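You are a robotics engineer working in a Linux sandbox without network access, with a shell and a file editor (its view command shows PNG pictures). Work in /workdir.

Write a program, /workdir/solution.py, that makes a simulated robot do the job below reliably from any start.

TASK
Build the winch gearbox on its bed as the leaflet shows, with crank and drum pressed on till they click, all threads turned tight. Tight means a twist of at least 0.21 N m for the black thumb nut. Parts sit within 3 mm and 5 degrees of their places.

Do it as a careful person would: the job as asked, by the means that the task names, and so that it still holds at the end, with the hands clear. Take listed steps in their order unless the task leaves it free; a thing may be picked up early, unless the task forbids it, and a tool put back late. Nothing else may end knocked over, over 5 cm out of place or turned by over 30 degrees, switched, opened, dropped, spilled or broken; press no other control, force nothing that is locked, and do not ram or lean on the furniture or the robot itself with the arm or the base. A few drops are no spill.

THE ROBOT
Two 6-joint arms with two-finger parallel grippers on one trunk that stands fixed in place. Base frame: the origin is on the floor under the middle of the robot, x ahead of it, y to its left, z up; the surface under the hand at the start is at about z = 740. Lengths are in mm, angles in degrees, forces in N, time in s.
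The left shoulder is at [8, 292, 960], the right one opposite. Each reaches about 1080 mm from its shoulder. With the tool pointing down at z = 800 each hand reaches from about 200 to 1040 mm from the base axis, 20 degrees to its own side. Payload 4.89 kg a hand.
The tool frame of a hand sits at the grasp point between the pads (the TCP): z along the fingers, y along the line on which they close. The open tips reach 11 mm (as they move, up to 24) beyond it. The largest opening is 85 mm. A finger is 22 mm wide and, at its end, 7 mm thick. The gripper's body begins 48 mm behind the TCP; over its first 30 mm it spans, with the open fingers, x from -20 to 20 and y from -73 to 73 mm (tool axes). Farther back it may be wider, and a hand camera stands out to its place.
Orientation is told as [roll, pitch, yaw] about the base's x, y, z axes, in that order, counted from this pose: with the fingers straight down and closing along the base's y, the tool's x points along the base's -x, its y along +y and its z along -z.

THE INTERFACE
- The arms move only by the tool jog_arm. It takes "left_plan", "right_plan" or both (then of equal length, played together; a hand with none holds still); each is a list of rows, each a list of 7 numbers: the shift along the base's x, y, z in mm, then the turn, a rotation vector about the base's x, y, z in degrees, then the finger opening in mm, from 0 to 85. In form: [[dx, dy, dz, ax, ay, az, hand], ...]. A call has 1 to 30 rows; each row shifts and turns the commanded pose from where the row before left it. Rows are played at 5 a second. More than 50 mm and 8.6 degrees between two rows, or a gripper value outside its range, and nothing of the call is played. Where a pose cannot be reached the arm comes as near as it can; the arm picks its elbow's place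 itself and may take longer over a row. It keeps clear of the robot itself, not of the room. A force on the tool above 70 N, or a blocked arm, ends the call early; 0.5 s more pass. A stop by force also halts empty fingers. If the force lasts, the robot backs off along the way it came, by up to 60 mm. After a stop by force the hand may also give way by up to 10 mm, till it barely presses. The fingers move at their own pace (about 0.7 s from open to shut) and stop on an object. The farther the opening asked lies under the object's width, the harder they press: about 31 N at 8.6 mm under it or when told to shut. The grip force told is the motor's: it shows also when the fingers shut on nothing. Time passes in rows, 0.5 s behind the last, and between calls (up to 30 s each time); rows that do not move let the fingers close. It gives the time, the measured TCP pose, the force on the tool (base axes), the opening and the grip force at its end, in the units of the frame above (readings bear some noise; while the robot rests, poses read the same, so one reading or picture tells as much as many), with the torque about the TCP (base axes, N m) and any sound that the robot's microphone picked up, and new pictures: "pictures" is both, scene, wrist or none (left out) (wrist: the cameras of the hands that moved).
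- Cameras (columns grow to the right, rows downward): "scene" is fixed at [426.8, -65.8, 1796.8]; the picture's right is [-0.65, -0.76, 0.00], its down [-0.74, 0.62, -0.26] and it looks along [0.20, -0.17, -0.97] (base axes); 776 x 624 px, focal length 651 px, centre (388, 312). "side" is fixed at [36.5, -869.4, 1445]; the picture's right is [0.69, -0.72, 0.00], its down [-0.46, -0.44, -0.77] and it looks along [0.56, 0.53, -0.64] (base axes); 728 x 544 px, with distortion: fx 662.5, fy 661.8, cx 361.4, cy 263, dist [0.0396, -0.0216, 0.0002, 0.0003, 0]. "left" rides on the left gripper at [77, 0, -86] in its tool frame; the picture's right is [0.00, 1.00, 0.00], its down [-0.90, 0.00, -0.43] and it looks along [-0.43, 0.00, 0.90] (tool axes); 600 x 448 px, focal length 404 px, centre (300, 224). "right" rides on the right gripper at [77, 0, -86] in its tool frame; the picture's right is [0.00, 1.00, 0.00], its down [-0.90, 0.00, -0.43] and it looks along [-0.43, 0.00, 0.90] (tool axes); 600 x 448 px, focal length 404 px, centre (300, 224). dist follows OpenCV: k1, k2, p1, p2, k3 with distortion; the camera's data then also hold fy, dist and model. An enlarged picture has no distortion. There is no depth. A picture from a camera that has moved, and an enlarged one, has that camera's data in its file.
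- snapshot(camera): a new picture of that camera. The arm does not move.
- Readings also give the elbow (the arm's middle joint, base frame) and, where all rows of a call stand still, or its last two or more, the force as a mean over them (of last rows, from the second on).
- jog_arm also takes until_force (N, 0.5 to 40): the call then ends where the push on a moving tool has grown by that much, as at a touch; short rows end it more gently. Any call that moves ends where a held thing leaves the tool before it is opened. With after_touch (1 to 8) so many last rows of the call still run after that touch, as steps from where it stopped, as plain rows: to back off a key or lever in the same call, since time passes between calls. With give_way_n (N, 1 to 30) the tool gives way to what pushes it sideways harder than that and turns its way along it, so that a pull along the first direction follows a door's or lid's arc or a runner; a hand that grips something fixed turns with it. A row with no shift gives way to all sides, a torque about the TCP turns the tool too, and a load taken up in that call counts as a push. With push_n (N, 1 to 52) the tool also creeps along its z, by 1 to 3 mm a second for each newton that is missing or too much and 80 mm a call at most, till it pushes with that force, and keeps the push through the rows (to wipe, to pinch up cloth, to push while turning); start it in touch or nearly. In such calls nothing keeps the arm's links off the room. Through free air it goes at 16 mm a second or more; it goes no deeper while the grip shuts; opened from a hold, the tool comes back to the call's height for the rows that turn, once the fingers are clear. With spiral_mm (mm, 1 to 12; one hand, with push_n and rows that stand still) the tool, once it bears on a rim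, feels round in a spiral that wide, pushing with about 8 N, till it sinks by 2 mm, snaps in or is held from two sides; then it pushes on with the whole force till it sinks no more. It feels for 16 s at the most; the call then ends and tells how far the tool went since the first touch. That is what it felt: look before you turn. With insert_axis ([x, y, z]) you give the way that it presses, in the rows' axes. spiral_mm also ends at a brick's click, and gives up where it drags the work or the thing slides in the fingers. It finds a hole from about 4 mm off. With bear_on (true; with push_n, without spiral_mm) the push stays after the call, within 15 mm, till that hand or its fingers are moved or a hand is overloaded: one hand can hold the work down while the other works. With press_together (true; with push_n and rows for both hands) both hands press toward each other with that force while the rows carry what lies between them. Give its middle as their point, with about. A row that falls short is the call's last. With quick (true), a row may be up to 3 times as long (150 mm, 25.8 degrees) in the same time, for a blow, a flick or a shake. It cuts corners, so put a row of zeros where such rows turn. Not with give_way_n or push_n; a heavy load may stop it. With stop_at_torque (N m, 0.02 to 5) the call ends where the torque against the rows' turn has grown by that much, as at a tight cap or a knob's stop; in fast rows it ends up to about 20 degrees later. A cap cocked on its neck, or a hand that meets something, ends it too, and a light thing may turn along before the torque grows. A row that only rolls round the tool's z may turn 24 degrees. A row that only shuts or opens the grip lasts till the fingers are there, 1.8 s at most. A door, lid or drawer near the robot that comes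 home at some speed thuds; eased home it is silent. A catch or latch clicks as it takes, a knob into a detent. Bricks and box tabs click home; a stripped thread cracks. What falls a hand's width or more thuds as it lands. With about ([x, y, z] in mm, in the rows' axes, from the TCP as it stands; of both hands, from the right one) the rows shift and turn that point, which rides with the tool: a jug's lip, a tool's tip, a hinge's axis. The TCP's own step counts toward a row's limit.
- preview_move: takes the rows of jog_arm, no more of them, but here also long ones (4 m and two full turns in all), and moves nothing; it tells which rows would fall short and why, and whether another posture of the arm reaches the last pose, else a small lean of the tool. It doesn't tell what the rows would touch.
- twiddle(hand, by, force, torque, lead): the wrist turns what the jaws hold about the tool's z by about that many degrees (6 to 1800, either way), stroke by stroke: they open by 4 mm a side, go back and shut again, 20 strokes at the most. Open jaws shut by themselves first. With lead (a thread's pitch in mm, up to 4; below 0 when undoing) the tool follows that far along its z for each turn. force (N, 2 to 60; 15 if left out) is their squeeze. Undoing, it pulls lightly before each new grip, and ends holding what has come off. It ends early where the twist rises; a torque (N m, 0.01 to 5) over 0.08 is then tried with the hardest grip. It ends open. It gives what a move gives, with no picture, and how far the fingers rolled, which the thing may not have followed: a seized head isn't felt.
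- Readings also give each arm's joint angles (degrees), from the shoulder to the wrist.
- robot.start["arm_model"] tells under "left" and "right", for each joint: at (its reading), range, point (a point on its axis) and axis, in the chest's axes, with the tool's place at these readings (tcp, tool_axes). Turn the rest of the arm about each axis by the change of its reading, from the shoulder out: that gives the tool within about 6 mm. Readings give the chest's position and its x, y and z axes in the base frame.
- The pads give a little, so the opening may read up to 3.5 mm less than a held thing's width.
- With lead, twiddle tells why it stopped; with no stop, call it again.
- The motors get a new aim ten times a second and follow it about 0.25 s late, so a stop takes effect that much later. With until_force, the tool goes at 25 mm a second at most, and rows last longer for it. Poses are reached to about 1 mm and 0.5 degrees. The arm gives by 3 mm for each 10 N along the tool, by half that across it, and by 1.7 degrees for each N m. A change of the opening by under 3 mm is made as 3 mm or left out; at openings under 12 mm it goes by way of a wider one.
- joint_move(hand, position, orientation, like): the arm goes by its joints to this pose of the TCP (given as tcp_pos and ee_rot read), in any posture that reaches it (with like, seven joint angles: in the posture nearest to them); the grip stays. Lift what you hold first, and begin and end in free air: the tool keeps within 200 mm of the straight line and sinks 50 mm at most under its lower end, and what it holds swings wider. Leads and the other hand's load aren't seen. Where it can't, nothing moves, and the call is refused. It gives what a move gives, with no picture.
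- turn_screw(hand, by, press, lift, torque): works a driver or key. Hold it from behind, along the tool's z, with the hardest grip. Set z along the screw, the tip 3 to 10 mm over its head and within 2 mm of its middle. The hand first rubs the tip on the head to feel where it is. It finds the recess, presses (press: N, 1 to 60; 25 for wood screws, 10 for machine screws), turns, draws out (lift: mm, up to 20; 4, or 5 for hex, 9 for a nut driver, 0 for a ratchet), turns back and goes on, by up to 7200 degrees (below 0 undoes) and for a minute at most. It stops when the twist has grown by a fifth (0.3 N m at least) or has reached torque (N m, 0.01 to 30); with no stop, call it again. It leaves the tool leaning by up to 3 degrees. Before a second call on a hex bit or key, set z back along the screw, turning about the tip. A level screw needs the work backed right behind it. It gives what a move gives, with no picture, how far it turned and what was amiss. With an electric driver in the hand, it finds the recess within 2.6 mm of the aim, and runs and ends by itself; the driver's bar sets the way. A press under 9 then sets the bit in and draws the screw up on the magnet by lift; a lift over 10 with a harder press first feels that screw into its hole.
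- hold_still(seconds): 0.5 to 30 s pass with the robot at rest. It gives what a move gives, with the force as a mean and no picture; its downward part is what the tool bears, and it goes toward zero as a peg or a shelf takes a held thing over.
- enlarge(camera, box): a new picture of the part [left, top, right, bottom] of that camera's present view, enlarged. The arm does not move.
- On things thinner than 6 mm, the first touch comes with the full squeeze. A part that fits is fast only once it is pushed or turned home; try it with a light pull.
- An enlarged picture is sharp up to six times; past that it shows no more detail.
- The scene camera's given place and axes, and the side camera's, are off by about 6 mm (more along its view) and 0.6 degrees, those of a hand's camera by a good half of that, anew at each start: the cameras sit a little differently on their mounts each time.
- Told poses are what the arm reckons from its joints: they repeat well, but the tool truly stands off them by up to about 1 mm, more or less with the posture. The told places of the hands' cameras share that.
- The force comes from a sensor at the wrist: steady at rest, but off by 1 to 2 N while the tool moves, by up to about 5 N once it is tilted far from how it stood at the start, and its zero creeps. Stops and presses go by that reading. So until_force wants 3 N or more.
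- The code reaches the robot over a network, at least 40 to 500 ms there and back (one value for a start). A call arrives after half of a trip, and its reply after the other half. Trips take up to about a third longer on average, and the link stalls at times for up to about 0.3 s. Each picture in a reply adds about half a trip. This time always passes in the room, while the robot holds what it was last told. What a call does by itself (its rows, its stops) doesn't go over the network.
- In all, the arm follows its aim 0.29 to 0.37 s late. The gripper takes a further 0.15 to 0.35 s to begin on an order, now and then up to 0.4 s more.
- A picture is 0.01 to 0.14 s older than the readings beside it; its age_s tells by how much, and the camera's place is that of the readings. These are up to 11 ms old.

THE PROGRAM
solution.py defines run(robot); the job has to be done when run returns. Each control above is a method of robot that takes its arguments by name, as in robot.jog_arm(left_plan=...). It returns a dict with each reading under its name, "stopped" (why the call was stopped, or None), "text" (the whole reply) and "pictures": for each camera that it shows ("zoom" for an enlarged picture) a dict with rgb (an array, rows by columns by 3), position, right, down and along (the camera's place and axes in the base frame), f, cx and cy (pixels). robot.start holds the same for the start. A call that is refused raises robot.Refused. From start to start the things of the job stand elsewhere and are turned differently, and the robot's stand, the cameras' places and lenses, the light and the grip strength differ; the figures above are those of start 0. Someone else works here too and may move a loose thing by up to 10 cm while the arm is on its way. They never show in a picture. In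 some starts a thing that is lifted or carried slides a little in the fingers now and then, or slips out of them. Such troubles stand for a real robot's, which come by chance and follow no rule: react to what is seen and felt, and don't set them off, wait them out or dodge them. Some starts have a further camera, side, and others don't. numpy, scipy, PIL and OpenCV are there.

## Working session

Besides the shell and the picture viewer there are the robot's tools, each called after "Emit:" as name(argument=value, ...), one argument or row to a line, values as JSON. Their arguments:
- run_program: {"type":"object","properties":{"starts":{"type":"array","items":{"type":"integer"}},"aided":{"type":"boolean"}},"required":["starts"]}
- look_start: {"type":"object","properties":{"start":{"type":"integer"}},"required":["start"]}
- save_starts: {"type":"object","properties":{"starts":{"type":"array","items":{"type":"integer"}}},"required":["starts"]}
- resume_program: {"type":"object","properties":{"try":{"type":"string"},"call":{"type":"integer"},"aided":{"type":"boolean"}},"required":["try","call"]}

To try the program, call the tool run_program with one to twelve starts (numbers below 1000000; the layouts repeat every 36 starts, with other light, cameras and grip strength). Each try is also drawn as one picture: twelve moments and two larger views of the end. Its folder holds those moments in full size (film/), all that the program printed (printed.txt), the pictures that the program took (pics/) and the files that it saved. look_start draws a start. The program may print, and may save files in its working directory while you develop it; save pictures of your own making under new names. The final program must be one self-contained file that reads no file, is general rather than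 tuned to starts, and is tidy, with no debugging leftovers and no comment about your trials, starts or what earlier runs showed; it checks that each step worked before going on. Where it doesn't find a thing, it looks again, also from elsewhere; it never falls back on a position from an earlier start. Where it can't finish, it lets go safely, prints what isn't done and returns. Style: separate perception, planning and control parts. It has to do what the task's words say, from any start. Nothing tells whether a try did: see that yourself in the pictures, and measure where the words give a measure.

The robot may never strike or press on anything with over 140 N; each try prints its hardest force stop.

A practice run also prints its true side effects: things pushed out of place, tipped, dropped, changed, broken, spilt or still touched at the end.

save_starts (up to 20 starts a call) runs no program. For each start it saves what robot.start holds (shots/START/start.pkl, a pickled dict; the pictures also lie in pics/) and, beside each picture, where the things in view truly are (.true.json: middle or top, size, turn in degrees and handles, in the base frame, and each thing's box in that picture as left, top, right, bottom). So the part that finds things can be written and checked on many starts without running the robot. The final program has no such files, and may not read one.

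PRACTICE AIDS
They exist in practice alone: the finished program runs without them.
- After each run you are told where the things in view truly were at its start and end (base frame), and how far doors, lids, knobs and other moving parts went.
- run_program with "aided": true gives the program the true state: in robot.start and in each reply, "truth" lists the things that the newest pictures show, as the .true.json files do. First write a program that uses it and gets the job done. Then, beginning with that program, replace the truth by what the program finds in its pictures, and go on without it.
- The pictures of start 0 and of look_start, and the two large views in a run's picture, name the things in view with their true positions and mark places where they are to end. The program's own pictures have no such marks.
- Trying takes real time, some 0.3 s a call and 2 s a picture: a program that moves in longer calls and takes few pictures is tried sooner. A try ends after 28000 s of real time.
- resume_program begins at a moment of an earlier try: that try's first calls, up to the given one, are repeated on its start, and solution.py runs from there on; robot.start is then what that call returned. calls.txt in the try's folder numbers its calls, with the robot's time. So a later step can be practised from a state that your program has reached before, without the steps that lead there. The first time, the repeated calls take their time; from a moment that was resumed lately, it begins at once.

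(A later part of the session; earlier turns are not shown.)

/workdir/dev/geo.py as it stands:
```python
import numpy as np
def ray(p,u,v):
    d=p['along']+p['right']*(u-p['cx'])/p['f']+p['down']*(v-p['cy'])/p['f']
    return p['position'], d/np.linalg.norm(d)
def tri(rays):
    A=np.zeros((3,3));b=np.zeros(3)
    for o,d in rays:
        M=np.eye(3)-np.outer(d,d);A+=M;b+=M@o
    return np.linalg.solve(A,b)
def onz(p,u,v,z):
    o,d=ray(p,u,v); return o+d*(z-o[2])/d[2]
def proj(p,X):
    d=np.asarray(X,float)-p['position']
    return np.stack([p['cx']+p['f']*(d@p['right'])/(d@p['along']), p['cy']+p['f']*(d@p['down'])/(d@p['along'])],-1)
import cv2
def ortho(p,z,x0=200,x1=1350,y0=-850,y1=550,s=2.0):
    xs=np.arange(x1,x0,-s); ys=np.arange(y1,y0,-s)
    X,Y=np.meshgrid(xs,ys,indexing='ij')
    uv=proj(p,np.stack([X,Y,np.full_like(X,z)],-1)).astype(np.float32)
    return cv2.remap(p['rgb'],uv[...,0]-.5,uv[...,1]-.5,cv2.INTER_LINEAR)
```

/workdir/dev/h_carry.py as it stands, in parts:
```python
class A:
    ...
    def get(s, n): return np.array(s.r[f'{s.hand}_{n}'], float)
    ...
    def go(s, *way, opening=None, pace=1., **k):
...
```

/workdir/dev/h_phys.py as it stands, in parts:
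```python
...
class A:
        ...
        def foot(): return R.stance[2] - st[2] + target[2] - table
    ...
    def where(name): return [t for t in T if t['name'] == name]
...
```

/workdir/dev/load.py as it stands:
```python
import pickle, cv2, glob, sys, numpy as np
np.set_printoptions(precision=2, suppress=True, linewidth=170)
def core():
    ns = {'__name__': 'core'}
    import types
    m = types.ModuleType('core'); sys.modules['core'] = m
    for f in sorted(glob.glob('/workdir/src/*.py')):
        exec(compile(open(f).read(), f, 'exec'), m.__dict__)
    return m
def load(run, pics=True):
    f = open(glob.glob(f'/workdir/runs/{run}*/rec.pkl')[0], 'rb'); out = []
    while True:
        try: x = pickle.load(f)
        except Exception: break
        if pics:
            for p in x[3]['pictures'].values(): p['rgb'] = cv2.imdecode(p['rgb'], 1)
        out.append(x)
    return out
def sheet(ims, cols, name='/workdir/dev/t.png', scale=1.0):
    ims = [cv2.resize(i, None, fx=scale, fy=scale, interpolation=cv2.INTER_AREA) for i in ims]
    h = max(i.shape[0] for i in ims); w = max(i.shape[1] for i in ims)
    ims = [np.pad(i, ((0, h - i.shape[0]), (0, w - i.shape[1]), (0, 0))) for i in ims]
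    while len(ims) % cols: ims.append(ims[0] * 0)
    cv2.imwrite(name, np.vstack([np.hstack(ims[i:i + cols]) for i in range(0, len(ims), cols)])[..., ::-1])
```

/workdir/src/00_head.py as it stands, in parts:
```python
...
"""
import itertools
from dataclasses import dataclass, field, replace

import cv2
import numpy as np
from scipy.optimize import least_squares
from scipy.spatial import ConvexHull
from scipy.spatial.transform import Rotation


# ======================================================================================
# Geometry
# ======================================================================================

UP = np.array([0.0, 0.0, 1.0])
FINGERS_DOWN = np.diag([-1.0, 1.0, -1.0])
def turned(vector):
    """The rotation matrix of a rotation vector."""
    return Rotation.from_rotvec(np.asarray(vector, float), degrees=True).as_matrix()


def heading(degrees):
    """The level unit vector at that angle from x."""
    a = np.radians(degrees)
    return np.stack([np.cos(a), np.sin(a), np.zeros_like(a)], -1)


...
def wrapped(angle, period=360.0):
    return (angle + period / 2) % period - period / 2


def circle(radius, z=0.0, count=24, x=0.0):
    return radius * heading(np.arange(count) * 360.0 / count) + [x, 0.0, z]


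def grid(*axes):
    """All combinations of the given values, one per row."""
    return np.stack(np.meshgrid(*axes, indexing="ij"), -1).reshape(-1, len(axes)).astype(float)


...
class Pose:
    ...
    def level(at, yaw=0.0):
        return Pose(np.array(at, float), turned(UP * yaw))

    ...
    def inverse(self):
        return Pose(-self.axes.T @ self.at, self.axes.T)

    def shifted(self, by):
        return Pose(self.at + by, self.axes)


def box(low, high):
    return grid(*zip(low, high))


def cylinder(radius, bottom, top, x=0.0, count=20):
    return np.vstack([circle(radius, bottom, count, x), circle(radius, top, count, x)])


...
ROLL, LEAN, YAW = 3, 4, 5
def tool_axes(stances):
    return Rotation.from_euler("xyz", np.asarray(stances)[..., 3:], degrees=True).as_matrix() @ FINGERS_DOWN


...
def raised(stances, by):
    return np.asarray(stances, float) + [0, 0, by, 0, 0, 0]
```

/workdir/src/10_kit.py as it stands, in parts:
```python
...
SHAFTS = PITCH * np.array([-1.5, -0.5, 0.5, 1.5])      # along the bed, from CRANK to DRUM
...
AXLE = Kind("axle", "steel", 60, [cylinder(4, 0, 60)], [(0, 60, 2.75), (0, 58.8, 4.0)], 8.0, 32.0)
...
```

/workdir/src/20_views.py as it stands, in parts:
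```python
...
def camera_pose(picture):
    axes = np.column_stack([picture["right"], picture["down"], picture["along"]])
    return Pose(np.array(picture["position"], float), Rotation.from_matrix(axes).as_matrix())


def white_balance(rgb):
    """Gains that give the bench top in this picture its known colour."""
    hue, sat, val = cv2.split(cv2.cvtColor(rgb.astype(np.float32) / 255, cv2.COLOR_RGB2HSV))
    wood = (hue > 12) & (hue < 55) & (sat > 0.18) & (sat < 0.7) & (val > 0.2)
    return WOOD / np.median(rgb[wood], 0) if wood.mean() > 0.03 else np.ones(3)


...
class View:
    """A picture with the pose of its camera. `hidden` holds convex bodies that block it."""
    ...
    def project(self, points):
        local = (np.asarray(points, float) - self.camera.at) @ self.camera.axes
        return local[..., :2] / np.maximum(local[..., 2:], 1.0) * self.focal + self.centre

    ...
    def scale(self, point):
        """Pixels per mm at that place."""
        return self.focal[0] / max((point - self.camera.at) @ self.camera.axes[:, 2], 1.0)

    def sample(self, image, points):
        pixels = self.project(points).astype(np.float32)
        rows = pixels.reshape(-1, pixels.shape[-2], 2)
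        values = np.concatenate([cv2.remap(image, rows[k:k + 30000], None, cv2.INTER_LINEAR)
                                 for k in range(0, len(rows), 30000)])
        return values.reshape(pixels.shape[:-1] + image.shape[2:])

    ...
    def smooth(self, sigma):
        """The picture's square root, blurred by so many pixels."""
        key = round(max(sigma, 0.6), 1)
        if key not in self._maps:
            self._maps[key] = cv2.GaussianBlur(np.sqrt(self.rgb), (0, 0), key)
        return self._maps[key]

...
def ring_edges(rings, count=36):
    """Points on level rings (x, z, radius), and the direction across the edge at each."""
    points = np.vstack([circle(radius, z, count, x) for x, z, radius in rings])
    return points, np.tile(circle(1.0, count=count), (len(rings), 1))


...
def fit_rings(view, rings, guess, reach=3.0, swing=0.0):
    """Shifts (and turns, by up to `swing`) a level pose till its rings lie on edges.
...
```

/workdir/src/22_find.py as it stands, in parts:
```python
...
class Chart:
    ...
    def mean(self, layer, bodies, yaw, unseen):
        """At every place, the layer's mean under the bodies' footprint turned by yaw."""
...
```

```bash
cd /workdir && cat > dev/t_geo2.py <<'E'
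import sys; sys.path.insert(0,'dev')
from load import *
c=core(); globals().update({k:v for k,v in c.__dict__.items() if not k.startswith('__')})
from scipy.ndimage import maximum_filter
x=pickle.load(open('dev/cal009.pkl','rb'))[0]
corr=Pose(x[:3],turned(x[3:6])); bed=Pose.level([x[6],x[7],x[8]-30],x[9])
L={r[0]:r for r in load('011')}; K={r[0]:r for r in load('009_start0')}
def V(r): p=list(r[3]['pictures'].values())[0]; return View(p,camera_pose(p)@corr,np.ones(3))
def scan(name,vs,cs,zs,rmax,n=7):
    rs=np.arange(2,rmax,.1); nrm=circle(1.,count=48); tot=0
    for v,cc in zip(vs,cs):
        pts=(rs[:,None,None,None]*nrm[None,None]+zs[None,:,None,None]*UP+cc).reshape(-1,48,3)
        im=v.smooth(.1*v.scale(cc))
        st=np.linalg.norm(v.sample(im,pts+.15*nrm)-v.sample(im,pts-.15*nrm),axis=-1)
        tot=tot+np.sqrt(st+.01).mean(-1).reshape(len(rs),len(zs))
    pk=np.argwhere((tot==maximum_filter(tot,(7,7)))); pk=sorted(pk,key=lambda k:-tot[tuple(k)])[:n]
    print(name,' '.join(f'(r{rs[i]:.1f} z{zs[j]:.1f} s{tot[i,j]/len(vs):.2f})' for i,j in pk))
cal=[V(r) for r in K.values() if r[4].get('tag')=='calib' and r[3]['pictures']]
from geo import tri
for sx in (-1,1):
  for z0,r0 in ((85,2.8),(61,8)):
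    rays=[]
    for v in cal:
        g=bed([sx*108.2,0,z0]); u=v.project(g)
        if 15<u[0]<585 and 15<u[1]<260:
            P,s=fit_rings(v,[(0,0,r0)],Pose.level(g),2); d=P.at-v.camera.at
            if s>.5: rays.append((v.camera.at,d/np.linalg.norm(d)))
    print('post',sx,len(rays),bed.inverse()(tri(rays)))
scan('stud',cal[:1]+cal[3:5]+cal[6:8],[bed([108,0,0])]*5,np.arange(58,88,.2),10)
for k in (0,1): scan('bush',cal,[bed([SHAFTS[k],0,0])]*len(cal),np.arange(26,32,.2),12)
for k in range(4): scan('bridge hole',[V(L[207])],[bed([SHAFTS[k],0,0])],np.arange(66,88,.2),12,6)
v=V(L[191]); B=Pose.level([767.31,-388.5,752.03],-96.5)
for xx in SHAFTS: scan('bridge',[v],[B([xx,0,0])],np.arange(4,10,.2),12,4)
scan('axle in bush',[V(L[187]),V(L[188])],[bed([SHAFTS[1],0,0])]*2,np.arange(68,75,.2),6,4)
scan('dgear',[V(L[188])]*2,[bed([SHAFTS[1],0,30]),bed([SHAFTS[2],0,40])],np.arange(5,21,.2),24,7)
ims=[]
for n,g in ((4,[592,-49]),(24,[577.4,-75.2]),(44,[562.9,-101.5]),(62,[548.4,-127.8])):
    r=[r for r in L.values() if r[0]>=n and 'zoom' in r[3]['pictures']][0]; v=V(r)
    P,s=fit_rings(v,AXLE.rings,Pose.level([*g,745]),3); print(r[0],P.at,s); scan('axle',[v],[P.at],np.arange(56,62,.2),6,4)
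    u=v.project(P([0,0,60])).astype(int); im=cv2.resize(r[3]['pictures']['zoom']['rgb'][u[1]-40:u[1]+40,u[0]-40:u[0]+40],None,fx=5,fy=5,interpolation=cv2.INTER_CUBIC)
    for q in v.project(P(ring_edges(AXLE.rings)[0])): cv2.circle(im,tuple(((q-u+40.5)*5).astype(int)),1,(255,0,0),-1)
    ims.append(im)
sheet(ims,4)
E
python3 dev/t_geo2.py
```

```text
post -1 2 [-108.27   -0.12   84.83]
post -1 5 [-108.16   -0.05   60.62]
post 1 2 [108.29   0.14  84.72]
post 1 5 [108.27   0.07  60.61]
stud (r3.0 z85.2 s0.26) (r7.9 z60.8 s0.24) (r2.2 z59.4 s0.20) (r2.1 z74.2 s0.19) (r2.3 z77.8 s0.19) (r2.3 z61.6 s0.19) (r2.2 z69.6 s0.19)
bush (r4.0 z28.8 s0.38) (r10.1 z29.6 s0.33)
bush (r4.0 z28.8 s0.45) (r10.0 z29.4 s0.38) (r5.3 z30.0 s0.25) (r2.0 z29.6 s0.16) (r7.4 z26.0 s0.12)
bridge hole (r4.1 z86.6 s0.44) (r9.2 z70.0 s0.29) (r7.5 z84.8 s0.29) (r9.0 z73.6 s0.26) (r7.8 z77.4 s0.26) (r8.0 z70.6 s0.25)
bridge hole (r5.7 z70.8 s0.37) (r4.0 z69.8 s0.32) (r4.9 z74.2 s0.31) (r5.0 z67.2 s0.29) (r4.6 z66.0 s0.29) (r3.1 z80.0 s0.22)
bridge hole (r5.7 z70.8 s0.34) (r4.0 z70.2 s0.31) (r4.8 z74.2 s0.31) (r4.7 z66.4 s0.30) (r2.6 z73.4 s0.21) (r2.1 z75.2 s0.21)
bridge hole (r4.0 z85.6 s0.37) (r2.7 z81.6 s0.29) (r8.4 z67.4 s0.26) (r9.8 z71.6 s0.26) (r8.2 z76.0 s0.23) (r6.3 z80.4 s0.22)
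bridge (r8.4 z8.0 s0.31) (r5.2 z4.4 s0.29) (r6.5 z5.6 s0.27) (r4.4 z5.6 s0.24)
bridge (r2.6 z4.6 s0.36) (r4.9 z8.2 s0.33) (r4.7 z7.4 s0.33) (r2.9 z9.2 s0.25)
bridge (r3.1 z4.8 s0.36) (r4.9 z8.2 s0.32) (r2.1 z7.6 s0.26) (r6.8 z7.4 s0.15)
bridge (r8.3 z9.4 s0.33) (r8.4 z6.4 s0.32) (r7.0 z4.4 s0.31) (r4.3 z9.6 s0.19)
axle in bush (r3.6 z69.4 s0.33) (r3.3 z71.8 s0.29) (r5.5 z74.2 s0.23)
dgear (r18.5 z8.2 s0.25) (r17.9 z8.2 s0.24) (r15.3 z15.4 s0.22) (r14.5 z17.2 s0.22) (r9.2 z19.0 s0.22) (r13.2 z20.2 s0.21) (r14.0 z18.4 s0.21)
4 [592.56 -49.12 745.  ] 0.7638888888888888
axle (r3.8 z58.0 s0.35) (r2.6 z60.2 s0.35) (r5.4 z58.6 s0.15)
24 [578.21 -74.79 745.  ] 0.7361111111111112
axle (r2.6 z60.2 s0.35) (r3.8 z58.0 s0.35) (r5.9 z60.0 s0.15)
44 [ 563.74 -100.94  745.  ] 0.75
axle (r4.0 z58.8 s0.36) (r2.6 z60.2 s0.35) (r5.6 z59.2 s0.15) (r5.7 z58.0 s0.15)
62 [ 549.59 -127.39  745.  ] 0.6944444444444444
axle (r4.0 z58.8 s0.36) (r2.6 z60.4 s0.33)
```

View /workdir/dev/t.png

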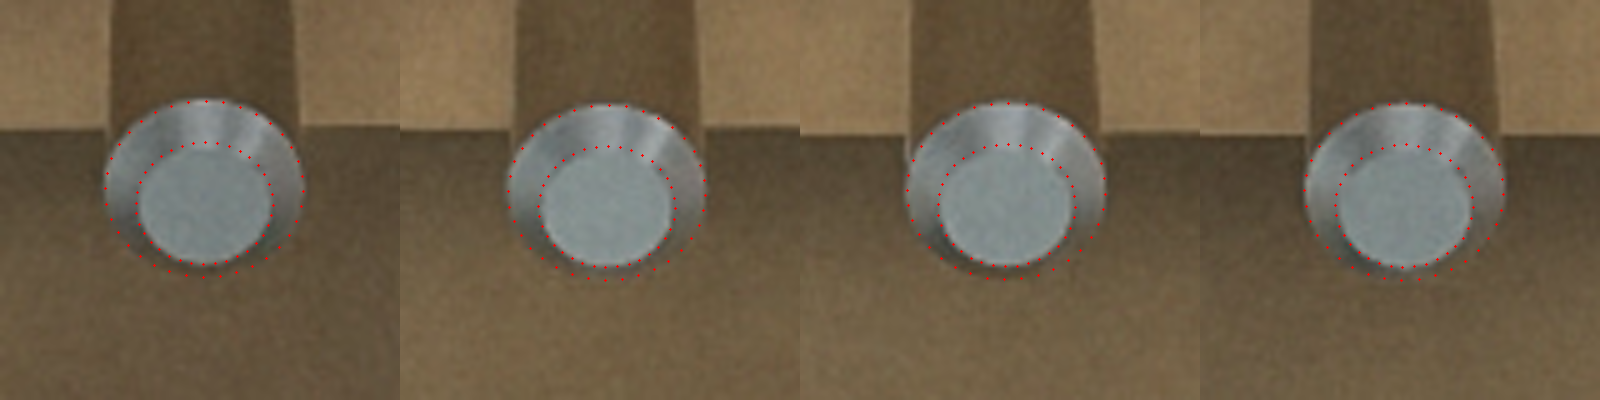

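```bash
cd /workdir && cat > dev/t_geo3.py <<'E'
exec(open('dev/t_geo2.py').read().split("cal=[V")[0])
v=V(L[191]); B=Pose.level([767.31,-388.5,752.03],-96.5)
def top(v,P,half=15,s=12):
    g=grid(np.arange(-half,half,1/s),np.arange(-half,half,1/s),[0]).reshape(2*half*s,2*half*s,3)
    im=np.clip(v.sample(v.rgb,P(g))*255*1.4,0,255).astype(np.uint8).copy()
    for r in (4,6,8,10): 
        for a in (0,90,180,270): cv2.circle(im,tuple((half*s+r*s*heading(float(a))[:2]).astype(int)),2,(255,0,0),-1)
    return im
ims=[top(v,Pose(B([xx,0,8]),B.axes)) for xx in (SHAFTS[3],SHAFTS[2])]
v=V(L[207]); ims+=[top(v,Pose(bed([xx,0,69]),bed.axes)) for xx in (108.25,SHAFTS[0])]
sheet(ims,4)
E
python3 dev/t_geo3.py
```

```text
(no output)
```

View /workdir/dev/t.png

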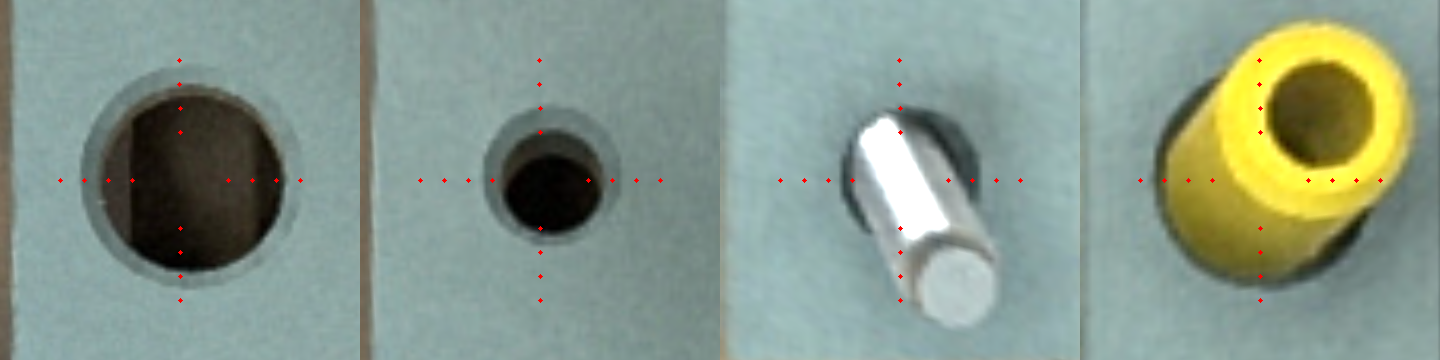

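```bash
cd /workdir && cat > src/10_kit.py <<'E'
# ======================================================================================
# The kit and the robot
# ======================================================================================

@dataclass(eq=False)
class Kind:
    """A kind of thing. A part's frame has z along its bore and its origin in the middle of its foot."""
    name: str
    colour: str
    bodies: list            # convex bodies that enclose it
    painted: list = None    # convex bodies that its colour fills, where these differ
    rings: list = ()        # round edges seen from above: (x, z, radius)
    width: float = 0.0      # between the fingers
    zone: tuple = (0, 0)    # the heights between which the fingers may hold it
    tips: float = 0.0       # the best height for the finger tips
    period: float = 0.0     # the turn after which it looks the same; 0 for round parts
    sides: tuple = (0,)     # the turns of the hand from which it can be held
    toothed: bool = False

    @property
    def height(self):
        return max(body[:, 2].max() for body in self.painted or self.bodies)


@dataclass(eq=False)
class Thing:
    kind: Kind
    pose: Pose

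    @property
    def middle(self):
        return self.pose(UP * self.kind.height / 2)

    @property
    def upright(self):
        return self.pose.axes[2, 2] > 0.995

    def bodies(self):
        return [self.pose(body) for body in self.kind.bodies]

    def painted(self):
        return [self.pose(body) for body in self.kind.painted or self.kind.bodies]


# The bed's frame lies on the bench under its middle, with x from CRANK to DRUM.
SHAFTS = 38.1 * np.array([-1.5, -0.5, 0.5, 1.5])
POSTS = np.array([-108.25, 108.25])
PLATE_TOP, BUSH_TOP, POST_TOP, AXLE_TOP, STUD_TOP = 10.0, 30.0, 61.0, 72.0, 85.0
BUSH_RINGS = [(0, BUSH_TOP - 0.6, 10.0), (0, BUSH_TOP, 5.4), (0, BUSH_TOP - 1.3, 4.1)]
RACK_SLOTS = np.array([-45.0, -15.0, 15.0, 45.0])
RACK_FLOOR = 5.0


def spacer(name, colour, height):
    rings = [(0, height - 0.4, 8.0), (0, height, 5.2), (0, height - 1.0, 4.2)]
    return Kind(name, colour, [cylinder(8, 0, height)], rings=rings, width=16, zone=(0, height), tips=2.5)


def shaft_rings(top):
    return [(0, top - 1.6, 7.6), (0, top, 6.1), (0, top, 4.3)]


def bridge_rings():
    holes = zip([*POSTS, *SHAFTS], [4.25, 4.25, 7.75, 4.25, 4.25, 7.75])
    return [ring for x, radius in holes for ring in ((x, 6.5, radius), (x, 8.0, radius + 1.5))]


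WHEEL_RINGS = [(0, 8.0, 18.4), (0, 7.6, 22.0)]
AXLE = Kind("axle", "steel", [cylinder(4, 0, 60)], rings=[(0, 60, 2.6), (0, 58.6, 4.0)],
            width=8, zone=(24, 58), tips=32)
SHORT_SPACER = spacer("short spacer", "blue", 10)
LONG_SPACER = spacer("long spacer", "orange", 20)
PINION = Kind("crank pinion", "yellow", [cylinder(15, 0, 9), cylinder(7.5, 9, 55)],
              [cylinder(12.5, 0, 8), cylinder(7.5, 8, 55)], shaft_rings(55),
              width=15, zone=(11, 53), tips=28, toothed=True)
DOUBLE_GEAR = Kind("double gear", "purple", [cylinder(27, 0, 8), cylinder(15, 8, 19)],
                   [cylinder(25, 0, 8), cylinder(13, 8, 19)], [(0, 19, 4.25), (0, 19, 9.2)] + WHEEL_RINGS,
                   width=29, zone=(9, 19), tips=10.5, toothed=True)
DRUM_GEAR = Kind("drum gear", "teal", [cylinder(27, 0, 8), cylinder(7.5, 8, 35)],
                 [cylinder(25, 0, 8), cylinder(7.5, 8, 35)], shaft_rings(35) + WHEEL_RINGS,
                 width=15, zone=(11, 33), tips=12, toothed=True)
BRIDGE = Kind("bridge", "grey", [box([-124, -15, 0], [124, 15, 8])], rings=bridge_rings(),
              width=30, zone=(0, 8), tips=-2, period=180)
NUT = Kind("thumb nut", "black", [cylinder(14.8, 3, 14), cylinder(10, 0, 3)], rings=[(0, 14, 4.3), (0, 14, 14.5)],
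           width=29, zone=(3, 14), tips=3)
CRANK_BODY = [cylinder(12, 0, 22), box([0, -6.5, 14], [32, 6.5, 20])]
CRANK = Kind("crank", "yellow", CRANK_BODY + [cylinder(5, 20, 40, x=26)], CRANK_BODY, [(0, 22, 11.7), (26, 39.5, 4.6)],
             width=24, zone=(0, 22), tips=3, period=360, sides=(0, 180, 25, -25, 155, -155))
DRUM = Kind("drum", "teal", [cylinder(21, 0, 3), cylinder(13.5, 3, 25), cylinder(21, 25, 28)], rings=[(0, 28, 20.8)],
            width=42, zone=(0, 28), tips=1.5)

RACK = Kind("axle rack", "wood", [box([-62, -18, 0], [62, 18, 22])])
REST = Kind("bridge rest", "wood", [box([x - 7, -24, 0], [x + 7, 24, 12]) for x in (-82, 82)])
# The leaflet's frame lies in the middle of its front edge, with x away from the reader.
LEAFLET = Kind("leaflet", "paper", [np.array([[x, y, z] for y in (-210, 210)
                                              for x, z in ((0, 0), (193, 0), (193, 265))], float)])
PLATE = Kind("bed", "slate", [box([-137, -43, 0], [137, 43, PLATE_TOP])])
BED = ([PLATE]
       + [Kind("bush", colour, [cylinder(10, PLATE_TOP, BUSH_TOP, x)])
          for x, colour in zip(SHAFTS, ("yellow", "grey", "grey", "teal"))]
       + [Kind("label", colour, [box([x - 27, -40, PLATE_TOP - 1], [x + 27, -21, PLATE_TOP])])
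          for x, colour in ((-57, "yellow"), (57, "teal"))]
       + [Kind("post", "steel", [cylinder(8, PLATE_TOP, POST_TOP, x), cylinder(4, POST_TOP, STUD_TOP, x)])
          for x in POSTS])


@dataclass
class Seat:
    """Where a part belongs on the bed, with the heights of its foot on the way there."""
    title: str
    kind: Kind
    x: float
    entry: float          # where it meets its hole or pin
    rest: float           # how far it slides on
    home: float = None    # where it ends when screwed or pressed

    def pose(self, bed, z):
        return bed @ Pose.level([self.x, 0, z])


STEPS = ([Seat(f"axle {k + 1}", AXLE, x, BUSH_TOP, 12) for k, x in enumerate(SHAFTS)]
         + [Seat("short spacer", SHORT_SPACER, SHAFTS[2], AXLE_TOP, BUSH_TOP),
            Seat("long spacer", LONG_SPACER, SHAFTS[3], AXLE_TOP, BUSH_TOP),
            Seat("crank pinion", PINION, SHAFTS[0], AXLE_TOP, BUSH_TOP),
            Seat("first double gear", DOUBLE_GEAR, SHAFTS[1], AXLE_TOP, BUSH_TOP),
            Seat("second double gear", DOUBLE_GEAR, SHAFTS[2], AXLE_TOP, BUSH_TOP + 10),
            Seat("drum gear", DRUM_GEAR, SHAFTS[3], AXLE_TOP, BUSH_TOP + 20),
            Seat("bridge", BRIDGE, 0, STUD_TOP, POST_TOP)]
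         + [Seat(f"thumb nut {k + 1}", NUT, x, STUD_TOP, 77, 69) for k, x in enumerate(POSTS)]
         + [Seat("drum", DRUM, SHAFTS[3], STUD_TOP, 72, 71), Seat("crank", CRANK, SHAFTS[0], STUD_TOP, 72, 71)])
KIT = Counter(seat.kind for seat in STEPS)
THREAD_PITCH, NUT_TORQUE = 1.25, 0.3

# Hue, its spread, and the ranges of saturation and value, after white_balance.
COLOURS = {
    "blue": [(224, 26, (0.3, 2), (0.15, 2))],
    "orange": [(19, 9, (0.68, 2), (0.22, 2))],
    "yellow": [(49, 11, (0.58, 2), (0.3, 2))],
    "purple": [(322, 28, (0.14, 2), (0.1, 2))],
    "teal": [(165, 22, (0.25, 2), (0.12, 2))],
    "red": [(0, 12, (0.5, 2), (0.2, 2))],
    "black": [(0, 200, (-1, 0.28), (-1, 0.6)), (0, 200, (-1, 2), (-1, 0.17))],
    "grey": [(0, 200, (-1, 0.24), (0.38, 2))],
    "steel": [(0, 200, (-1, 0.3), (0.35, 2))],
    "paper": [(0, 200, (-1, 0.2), (0.5, 2))],
    "slate": [(0, 200, (-1, 0.3), (0.15, 0.5))],
    "wood": [(30, 12, (0.24, 0.68), (0.2, 2))],
}

BENCH_TOP = 740.0
SHOULDERS = {"left": np.array([60.0, 420.0, 960.0]), "right": np.array([60.0, -420.0, 960.0])}
WRIST_OFFSETS = {"left": -134.0, "right": 134.0}
UPPER_ARM, FOREARM, WRIST_LINK, HAND_LENGTH = 425.0, 392.2, 100.0, 242.0
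PARKED = {"left": np.array([420.0, 480.0, 1120.0, 0, 0, 0]), "right": np.array([450.0, -600.0, 1120.0, 0, 0, 0])}
CAMERA_AT, CAMERA_TILT = np.array([77.0, 0.0, -86.0]), 25.5
FULL_OPENING, PAD_HALF_WIDTH, PAD_LENGTH = 85.0, 11.0, 37.0
WRIST_BODIES = [cylinder(42, -290, -80), box([58, -22, -133], [114, 22, -77]), box([30, -12, -125], [60, 12, -95])]


def tip_depth(opening):
    """How far the finger tips reach beyond the TCP."""
    return np.interp(opening, [0, 12, 25, 40, 60, 85], [24.0, 24.3, 23.9, 22.6, 19.0, 11.0])


def finger_bodies(opening, margin=0.0):
    """Pads, links and palm in the tool frame."""
    inner, tip = opening / 2 - margin, tip_depth(opening) + margin
    wide, span = PAD_HALF_WIDTH + margin, 63 + opening / 8
    pad = np.vstack([box([-wide, inner, tip], [wide, inner + 8 + 2 * margin, tip]),
                     box([-wide, inner, tip - 40], [wide, inner + 20 + 2 * margin, tip - 40])])
    link = np.vstack([box([-wide - 3, inner + 2, tip - 36], [wide + 3, inner + 28, tip - 36]),
                      box([-wide - 9, min(inner, 8), -55], [wide + 9, span, -55])])
    return [body * [1, side, 1] for body in (pad, link) for side in (1, -1)] + [box([-21, -span, -80], [21, span, -48])]
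E
cat > src/30_plan.py <<'E'
# ======================================================================================
# Planning: reach and room
# ======================================================================================

TIGHT, EASY, WIDE = 2.5, 7.0, 13.0    # sideways margins round obstacles
HEADROOM = 10.0                       # kept over obstacles on the way
TRAVEL_HEIGHT = 62.0                  # over the bench, where no loose part stands higher
BACK_OFF = 75.0                       # from a grip to the place from which the hand looks at it
DOME = np.vstack([-UP, circle(0.6, -0.8, 8), circle(0.92, -0.38, 12)])


def arm_posture(hand, stances):
    """For each stance: whether the arm reaches it, points along its wrist and forearm, and the
    yaw that the stance has when the last joint stays within its range."""
    axes = tool_axes(stances)
    wrist = stances[:, :3] - HAND_LENGTH * axes[:, :, 2] - SHOULDERS[hand]
    swing = np.arcsin(np.clip(WRIST_OFFSETS[hand] / np.hypot(wrist[:, 0], wrist[:, 1]), -1, 1))
    azimuth = np.degrees(np.arctan2(wrist[:, 1], wrist[:, 0]) - swing)
    side = heading(azimuth + 90)
    pivot = np.cross(axes[:, :, 2], side)
    bend = np.linalg.norm(pivot, axis=1, keepdims=True)
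    pivot /= np.maximum(bend, 1e-6)
    knuckle = wrist - WRIST_LINK * pivot
    cuff = knuckle - WRIST_OFFSETS[hand] * side
    span = np.linalg.norm(cuff, axis=1, keepdims=True)
    along = (UPPER_ARM ** 2 - FOREARM ** 2 + span ** 2) / (2 * span)
    elbow = (along * cuff + np.sqrt(np.maximum(UPPER_ARM ** 2 - along ** 2, 0)) * np.cross(cuff, side)) / span
    twist = np.degrees(np.arctan2((pivot * axes[:, :, 1]).sum(1), -(pivot * axes[:, :, 0]).sum(1)))
    reached = ((span[:, 0] > 210) & (span[:, 0] < 813) & (bend[:, 0] > 0.35) & (np.abs(twist) < 168)
               & ((cuff * heading(azimuth)).sum(1) > 120))
    links = np.stack([knuckle, (knuckle + cuff) / 2] + [cuff + t * (elbow - cuff) for t in (0, 0.2, 0.4, 0.6)], 1)
    return reached, links + SHOULDERS[hand], azimuth - twist + wrapped(stances[:, YAW] - azimuth + twist)


def unwound(hand, stance):
    return np.append(stance[:YAW], arm_posture(hand, np.array([stance], float))[2])


def backed_off(stances, by):
    stances = np.array(stances, float)
    stances[..., :3] -= by * tool_axes(stances)[..., 2]
    return stances


def between(start, goal):
    """Stances closely spaced on the straight way."""
    count = int(max(np.linalg.norm((goal - start)[:3]) / 12, np.linalg.norm((goal - start)[3:]) / 5)) + 2
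    return np.linspace(start, goal, count)


def surface_points(bodies, spacing):
    points = []
    for body in bodies:
        hull, n = ConvexHull(body), int(np.ptp(body, axis=0).max() / spacing) + 1
        weights = np.array([(i, j, n - i - j) for i in range(n + 1) for j in range(n + 1 - i)]) / n
        dense = (weights @ body[hull.simplices]).reshape(-1, 3)
        points += [body[hull.vertices], dense[np.unique(np.round(dense / spacing), axis=0, return_index=True)[1]]]
    return np.vstack(points)


@cache
def finger_points(opening):
    bodies = finger_bodies(opening)
    return np.vstack([surface_points(bodies[0:4:2], 7) * [1, side, 1] for side in (1, -1)]
                     + [surface_points(bodies[1:2], 7), surface_points(bodies[4:], 14)])


@cache
def wrist_points():
    return surface_points(WRIST_BODIES, 22)


@cache
def part_points(kind):
    return surface_points(kind.bodies, 10)


class Relief:
    """The height of all that stands on the bench, on a grid."""
    LOW, STEP, SHAPE = np.array([0.0, -1200.0]), 2.0, (800, 1200)

    def __init__(self, table, things):
        self.table, self.heights, self._grown = table, np.full(self.SHAPE, table, np.float32), {}
        for thing in things:
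            for body in thing.bodies():
                self._add(body)

    def _cells(self, points):
        cells = np.rint((points[..., :2] - self.LOW) / self.STEP).astype(int)
        return np.clip(cells[..., 0], 0, self.SHAPE[0] - 1), np.clip(cells[..., 1], 0, self.SHAPE[1] - 1)

    def _add(self, body):
        (i0, i1), (j0, j1) = self._cells(np.array([body.min(0), body.max(0)]))
        places = self.LOW + self.STEP * grid(np.arange(i0, i1 + 1), np.arange(j0, j1 + 1))
        faces = ConvexHull(body).equations
        slopes = np.where(np.abs(faces[:, 2]) < 1e-6, 1e-6, faces[:, 2])
        limits = -(places @ faces[:, :2].T + faces[:, 3]) / slopes
        top, bottom = limits[:, slopes > 0].min(1), limits[:, slopes < 0].max(1)
        window = self.heights[i0:i1 + 1, j0:j1 + 1]
        window[:] = np.maximum(window, np.where(top >= bottom, top, -np.inf).reshape(window.shape))

    def under(self, points, margin):
        """The greatest height within the margin round each point."""
        if margin not in self._grown:
            cells = np.arange(-int(margin / self.STEP), int(margin / self.STEP) + 1) * self.STEP
            self._grown[margin] = cv2.dilate(self.heights, np.uint8(np.hypot(cells, cells[:, None]) <= margin + 0.5))
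        return self._grown[margin][self._cells(points)]

    def gap(self, stances, points, margin, floor=0.0):
        """For each stance, how far the tool with these points of its frame could still sink."""
        placed = points @ tool_axes(stances).swapaxes(1, 2) + stances[:, None, :3]
        return (placed[..., 2] - np.maximum(self.under(placed, margin), self.table + floor)).min(1)

    def arm_gap(self, hand, stances, margin):
        """The same for wrist, hand camera and forearm."""
        links = (arm_posture(hand, stances)[1][:, :, None] + 56 * DOME).reshape(len(stances), -1, 3)
        return np.minimum((links[..., 2] - self.under(links, margin)).min(1), self.gap(stances, wrist_points(), margin))

    def route(self, hand, start, goal, points):
        """Stances that lead up, across and down from start to goal, clear of everything."""
        start, goal = unwound(hand, start), unwound(hand, goal)
        near = np.append(start[:3] + goal[:3] + SHOULDERS[hand] * [0.5, 0.5, 0], start[3:] + goal[3:]) / [2.5, 2.5, 2, 2, 2, 2]
        detours = [[], [np.append(start[:3], goal[3:])], [np.append(goal[:3], start[3:])], [near],
                   [np.append(near[:3], start[3:]), np.append(near[:3], goal[3:])]]
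        for margin, detour in itertools.product((WIDE, EASY), detours):
            way = [start]
            for a, b in zip([start, *detour], [*detour, goal]):
                leg = between(a, b)
                gap = np.minimum(self.gap(leg, points, margin, TRAVEL_HEIGHT), self.arm_gap(hand, leg, margin))
                if gap.min() < HEADROOM:
                    height = (leg[:, 2] - gap)[gap < HEADROOM].max() + HEADROOM
                    a, b = (raised(end, max(height - end[2], 0)) for end in (a, b))
                way += [a, b]
            way.append(goal)
            if all(arm_posture(hand, between(a, b)[1:])[0].all() or np.allclose(a, b) for a, b in zip(way, way[1:])):
                return way[1:]
        raise Trouble(f"no free way for the {hand} hand")

    def viewpoint(self, hand, target, distance, yaw, slant):
        """A stance from which the hand camera sees the target over the finger tips, as nearly as
        can be from that distance, towards that yaw and that far from straight down."""
        aim = CAMERA_TILT / 2
        options = grid(aim - slant + np.arange(-48, 25, 6), yaw + np.arange(-180, 180, 15), distance * np.array([1, 1.25, 1.6, 2]))
        stances = np.column_stack([np.zeros((len(options), 4)), options[:, :2]])
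        axes = tool_axes(stances)
        rays = axes @ [-np.sin(np.radians(aim)), 0, np.cos(np.radians(aim))]
        stances[:, :3] = target - options[:, 2:] * rays - axes @ CAMERA_AT
        costs = (np.abs(options[:, 0] - aim + slant) + 0.5 * np.abs(options[:, 1] - yaw) + 40 * (options[:, 2] / distance))
        usable = arm_posture(hand, stances)[0] & (np.abs(options[:, 0]) < 50)
        for k in np.flatnonzero(usable)[np.argsort(costs[usable])]:
            stance = stances[k:k + 1]
            if min(self.gap(stance, finger_points(FULL_OPENING), WIDE, TRAVEL_HEIGHT),
                   self.arm_gap(hand, stance, WIDE)) > HEADROOM:
                return stance[0], costs[k]
        return None, np.inf


# ======================================================================================
# Planning: how to take a part and where to put it
# ======================================================================================

@dataclass
class Grip:
    tool: Pose      # in the part's frame
    lean: float
    rolled: bool
    cost: float


@dataclass
class Transfer:
    hand: str
    grip: Pose      # the tool in the part's frame
    opening: float
    goal: Pose      # of the part
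    seats: bool     # whether the goal is its seat


@cache
def possible_grips(kind):
    """All ways in which the pads can hold the part without touching the rest of it, best first."""
    tilts = [(lean, 0) for lean in np.arange(-60, 61, 7.5)] + [(0, roll) for roll in (-18, -12, -6, 6, 12, 18)]
    hulls = [ConvexHull(body).equations for body in kind.bodies]
    fingers = np.vstack([finger_points(kind.width + gap) for gap in (4, 12, 24)])
    axis = np.outer(np.linspace(*kind.zone, 41), UP)
    depth, grips = tip_depth(kind.width), []
    for (lean, roll), side, offset, rise in itertools.product(tilts, kind.sides, (0, -4.5, 4.5, -9, 9), (0, 3, -3, 6, 10, -8)):
        axes = tool_axes([0, 0, 0, roll, lean, side])
        corner = (PAD_HALF_WIDTH * abs(axes[2, 0]) + offset * axes[2, 0] + kind.width / 2 * abs(axes[2, 1]))
        tool = Pose(UP * (kind.tips + rise + corner) - axes @ [offset, 0, depth], axes)
        x, _, z = tool.inverse()(axis).T
        bite = np.mean((np.abs(x) <= PAD_HALF_WIDTH - 1) & (z <= depth) & (z >= depth - PAD_LENGTH)) * np.ptp(kind.zone)
        placed = tool(fingers)
        if bite >= 3.5 and all((placed @ faces[:, :3].T + faces[:, 3]).max(1).min() > 1 for faces in hulls):
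            twist = min(abs(wrapped(side, 180)), 30)
            cost = abs(lean) + 3 * abs(roll) + twist + abs(rise) + 0.3 * abs(offset) + 3 * max(10 - bite, 0)
            grips.append(Grip(tool, lean, roll != 0, cost))
    return sorted(grips, key=lambda grip: grip.cost)


def stances_for(poses, grip):
    tools = [pose @ grip for pose in poses]
    angles = Rotation.from_matrix([tool.axes @ FINGERS_DOWN for tool in tools]).as_euler("xyz", degrees=True)
    return np.column_stack([[tool.at for tool in tools], angles])


def alike(kind, pose):
    """The poses in which the part looks just as in this one."""
    return [pose @ Pose.level([0, 0, 0], turn) for turn in np.arange(0, 360, kind.period or 15)]


def stance_costs(relief, hand, stances, kind, opening):
    """How awkward it is to grip or let go in each stance; infinite where it cannot be done."""
    costs = np.full(len(stances), np.inf)
    usable = np.flatnonzero(tool_axes(stances)[:, 2, 2] < -0.42)
    for lift in (lambda s: s, lambda s: backed_off(s, BACK_OFF), lambda s: raised(s, TRAVEL_HEIGHT + 2 * HEADROOM)):
        usable = usable[arm_posture(hand, lift(stances[usable]))[0]] if len(usable) else usable
    for width, back in ((opening, 0), (kind.width, 0), (opening, 25), (opening, 50), (opening, BACK_OFF)):
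        if len(usable):
            placed = backed_off(stances[usable], back)
            usable = usable[(relief.gap(placed, finger_points(width), TIGHT) > 0.4) & (relief.arm_gap(hand, placed, EASY) > 5)]
    if len(usable):
        cramped = sum(relief.gap(stances[usable], finger_points(opening), margin) < 0.4 for margin in (EASY, WIDE))
        costs[usable] = 15 * cramped + 15 * (relief.arm_gap(hand, stances[usable], WIDE) < 2 * HEADROOM)
    return costs


def free_spots(relief, spots, near):
    """Of these bare spots, some with room all round and within easy reach of the right hand."""
    reach = np.linalg.norm((spots - SHOULDERS["right"])[:, :2], axis=1)
    spots = spots[(reach > 400) & (reach < 820) & (relief.under(spots, 52) <= relief.table + 1)]
    spots, chosen = spots[np.argsort(np.linalg.norm(spots - near, axis=1))], []
    for spot in spots:
        if all(np.linalg.norm(spot - other) > 45 for other in chosen):
            chosen.append(spot)
    return chosen[:25]


def standing(thing, spots, axes, relief):
    """Poses of the thing on the bench at these spots, tilted like `axes`, in which it touches nothing."""
    points, poses = part_points(thing.kind), []
    for spot, yaw in itertools.product(spots, np.arange(0, 360, 30)):
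        pose = Pose(np.zeros(3), turned(UP * yaw) @ axes)
        pose = pose.shifted(spot - pose(UP * thing.kind.height / 2) * [1, 1, 0] - UP * pose(points)[:, 2].min())
        if relief.under(pose(points), WIDE).max() <= relief.table + 1:
            poses.append(pose)
    return poses


def plan_transfer(relief, thing, seat_pose, spots, yaw_now, rng=None):
    """Brings the thing to its seat if the right hand can do that in one go. Otherwise either hand
    sets it down upright within easy reach, or at least in the open. With rng the choice varies."""
    kind, sources = thing.kind, alike(thing.kind, thing.pose)

    def options():
        steepest = 60 if kind is AXLE else 23
        yield ["right"], alike(kind, seat_pose), lambda grip: abs(grip.lean) <= steepest and not grip.rolled
        near = free_spots(relief, spots, thing.middle)
        if kind is not AXLE:
            yield ["right", "left"], standing(thing, near, np.eye(3), relief), lambda grip: True
        if not thing.upright:
            yield ["right", "left"], standing(thing, near, thing.pose.axes, relief), lambda grip: True

    def noisy(costs):
        return costs + (rng.uniform(0, 20, len(costs)) if rng else 0)

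    for stage, (hands, goals, allowed) in enumerate(options()):
        best = (np.inf, None)
        for grip, hand, gap in itertools.product(filter(allowed, possible_grips(kind)), hands, (22, 10)):
            cost = grip.cost + 25 * (hand == "left") + 20 * (gap < 22)
            if cost >= best[0] or not goals:
                continue
            picks = stances_for(sources, grip.tool)
            pick_costs = noisy(stance_costs(relief, hand, picks, kind, kind.width + gap))
            if cost + pick_costs.min() >= best[0]:
                continue
            places = raised(stances_for(goals, grip.tool), 0 if stage == 0 else DROP_HEIGHT)
            place_costs = noisy(stance_costs(relief, hand, places, kind, kind.width + RELEASE_GAP))
            place_costs += 0.02 * np.linalg.norm(places[:, :3] - thing.middle, axis=1) * (stage > 0)
            pick_yaws, place_yaws = arm_posture(hand, picks)[2], arm_posture(hand, places)[2]
            totals = (cost + (pick_costs + 0.02 * np.abs(pick_yaws - yaw_now))[:, None] + place_costs
                      + 0.04 * np.abs(pick_yaws[:, None] - place_yaws))
            i, j = np.unravel_index(np.argmin(totals), totals.shape)
            if totals[i, j] < best[0]:
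                best = (totals[i, j], Transfer(hand, thing.pose.inverse() @ sources[i] @ grip.tool, kind.width + gap,
                                               goals[j] @ sources[i].inverse() @ thing.pose, stage == 0))
        if best[1]:
            return best[1]
    raise Trouble(f"no way to take the {kind.name}")
E
python3 - <<'E'
s=open('/workdir/src/00_head.py').read()
s=s.replace("""import itertools
from dataclasses import dataclass, field, replace
""","""import itertools
from collections import Counter
from dataclasses import dataclass, field
from functools import cache
""").replace("""from scipy.spatial.transform import Rotation

""",'''from scipy.spatial.transform import Rotation


class Trouble(Exception):
    """Something did not go as planned; the text says what."""

''',1)
open('/workdir/src/00_head.py','w').write(s)
s=open('/workdir/src/30_plan.py').read()
s=s.replace("DOME =","RELEASE_GAP = 10.0                    # by which the fingers open to let go\nDROP_HEIGHT = 3.0                     # from which a part may settle on the bench\nDOME =",1)
s=s.replace("""    return np.vstack([surface_points(bodies[0:4:2], 7) * [1, side, 1] for side in (1, -1)]
                     + [surface_points(bodies[1:2], 7), surface_points(bodies[4:], 14)])""","""    return np.vstack([surface_points(bodies[:2], 7), surface_points(bodies[2:], 13)])""")
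open('/workdir/src/30_plan.py','w').write(s)
E
python3 --version; python3 -c "import scipy,cv2,numpy;print(scipy.__version__,cv2.__version__,numpy.__version__)"
```

```text
Python 3.13.15
1.16.1 4.12.0 2.3.5
```

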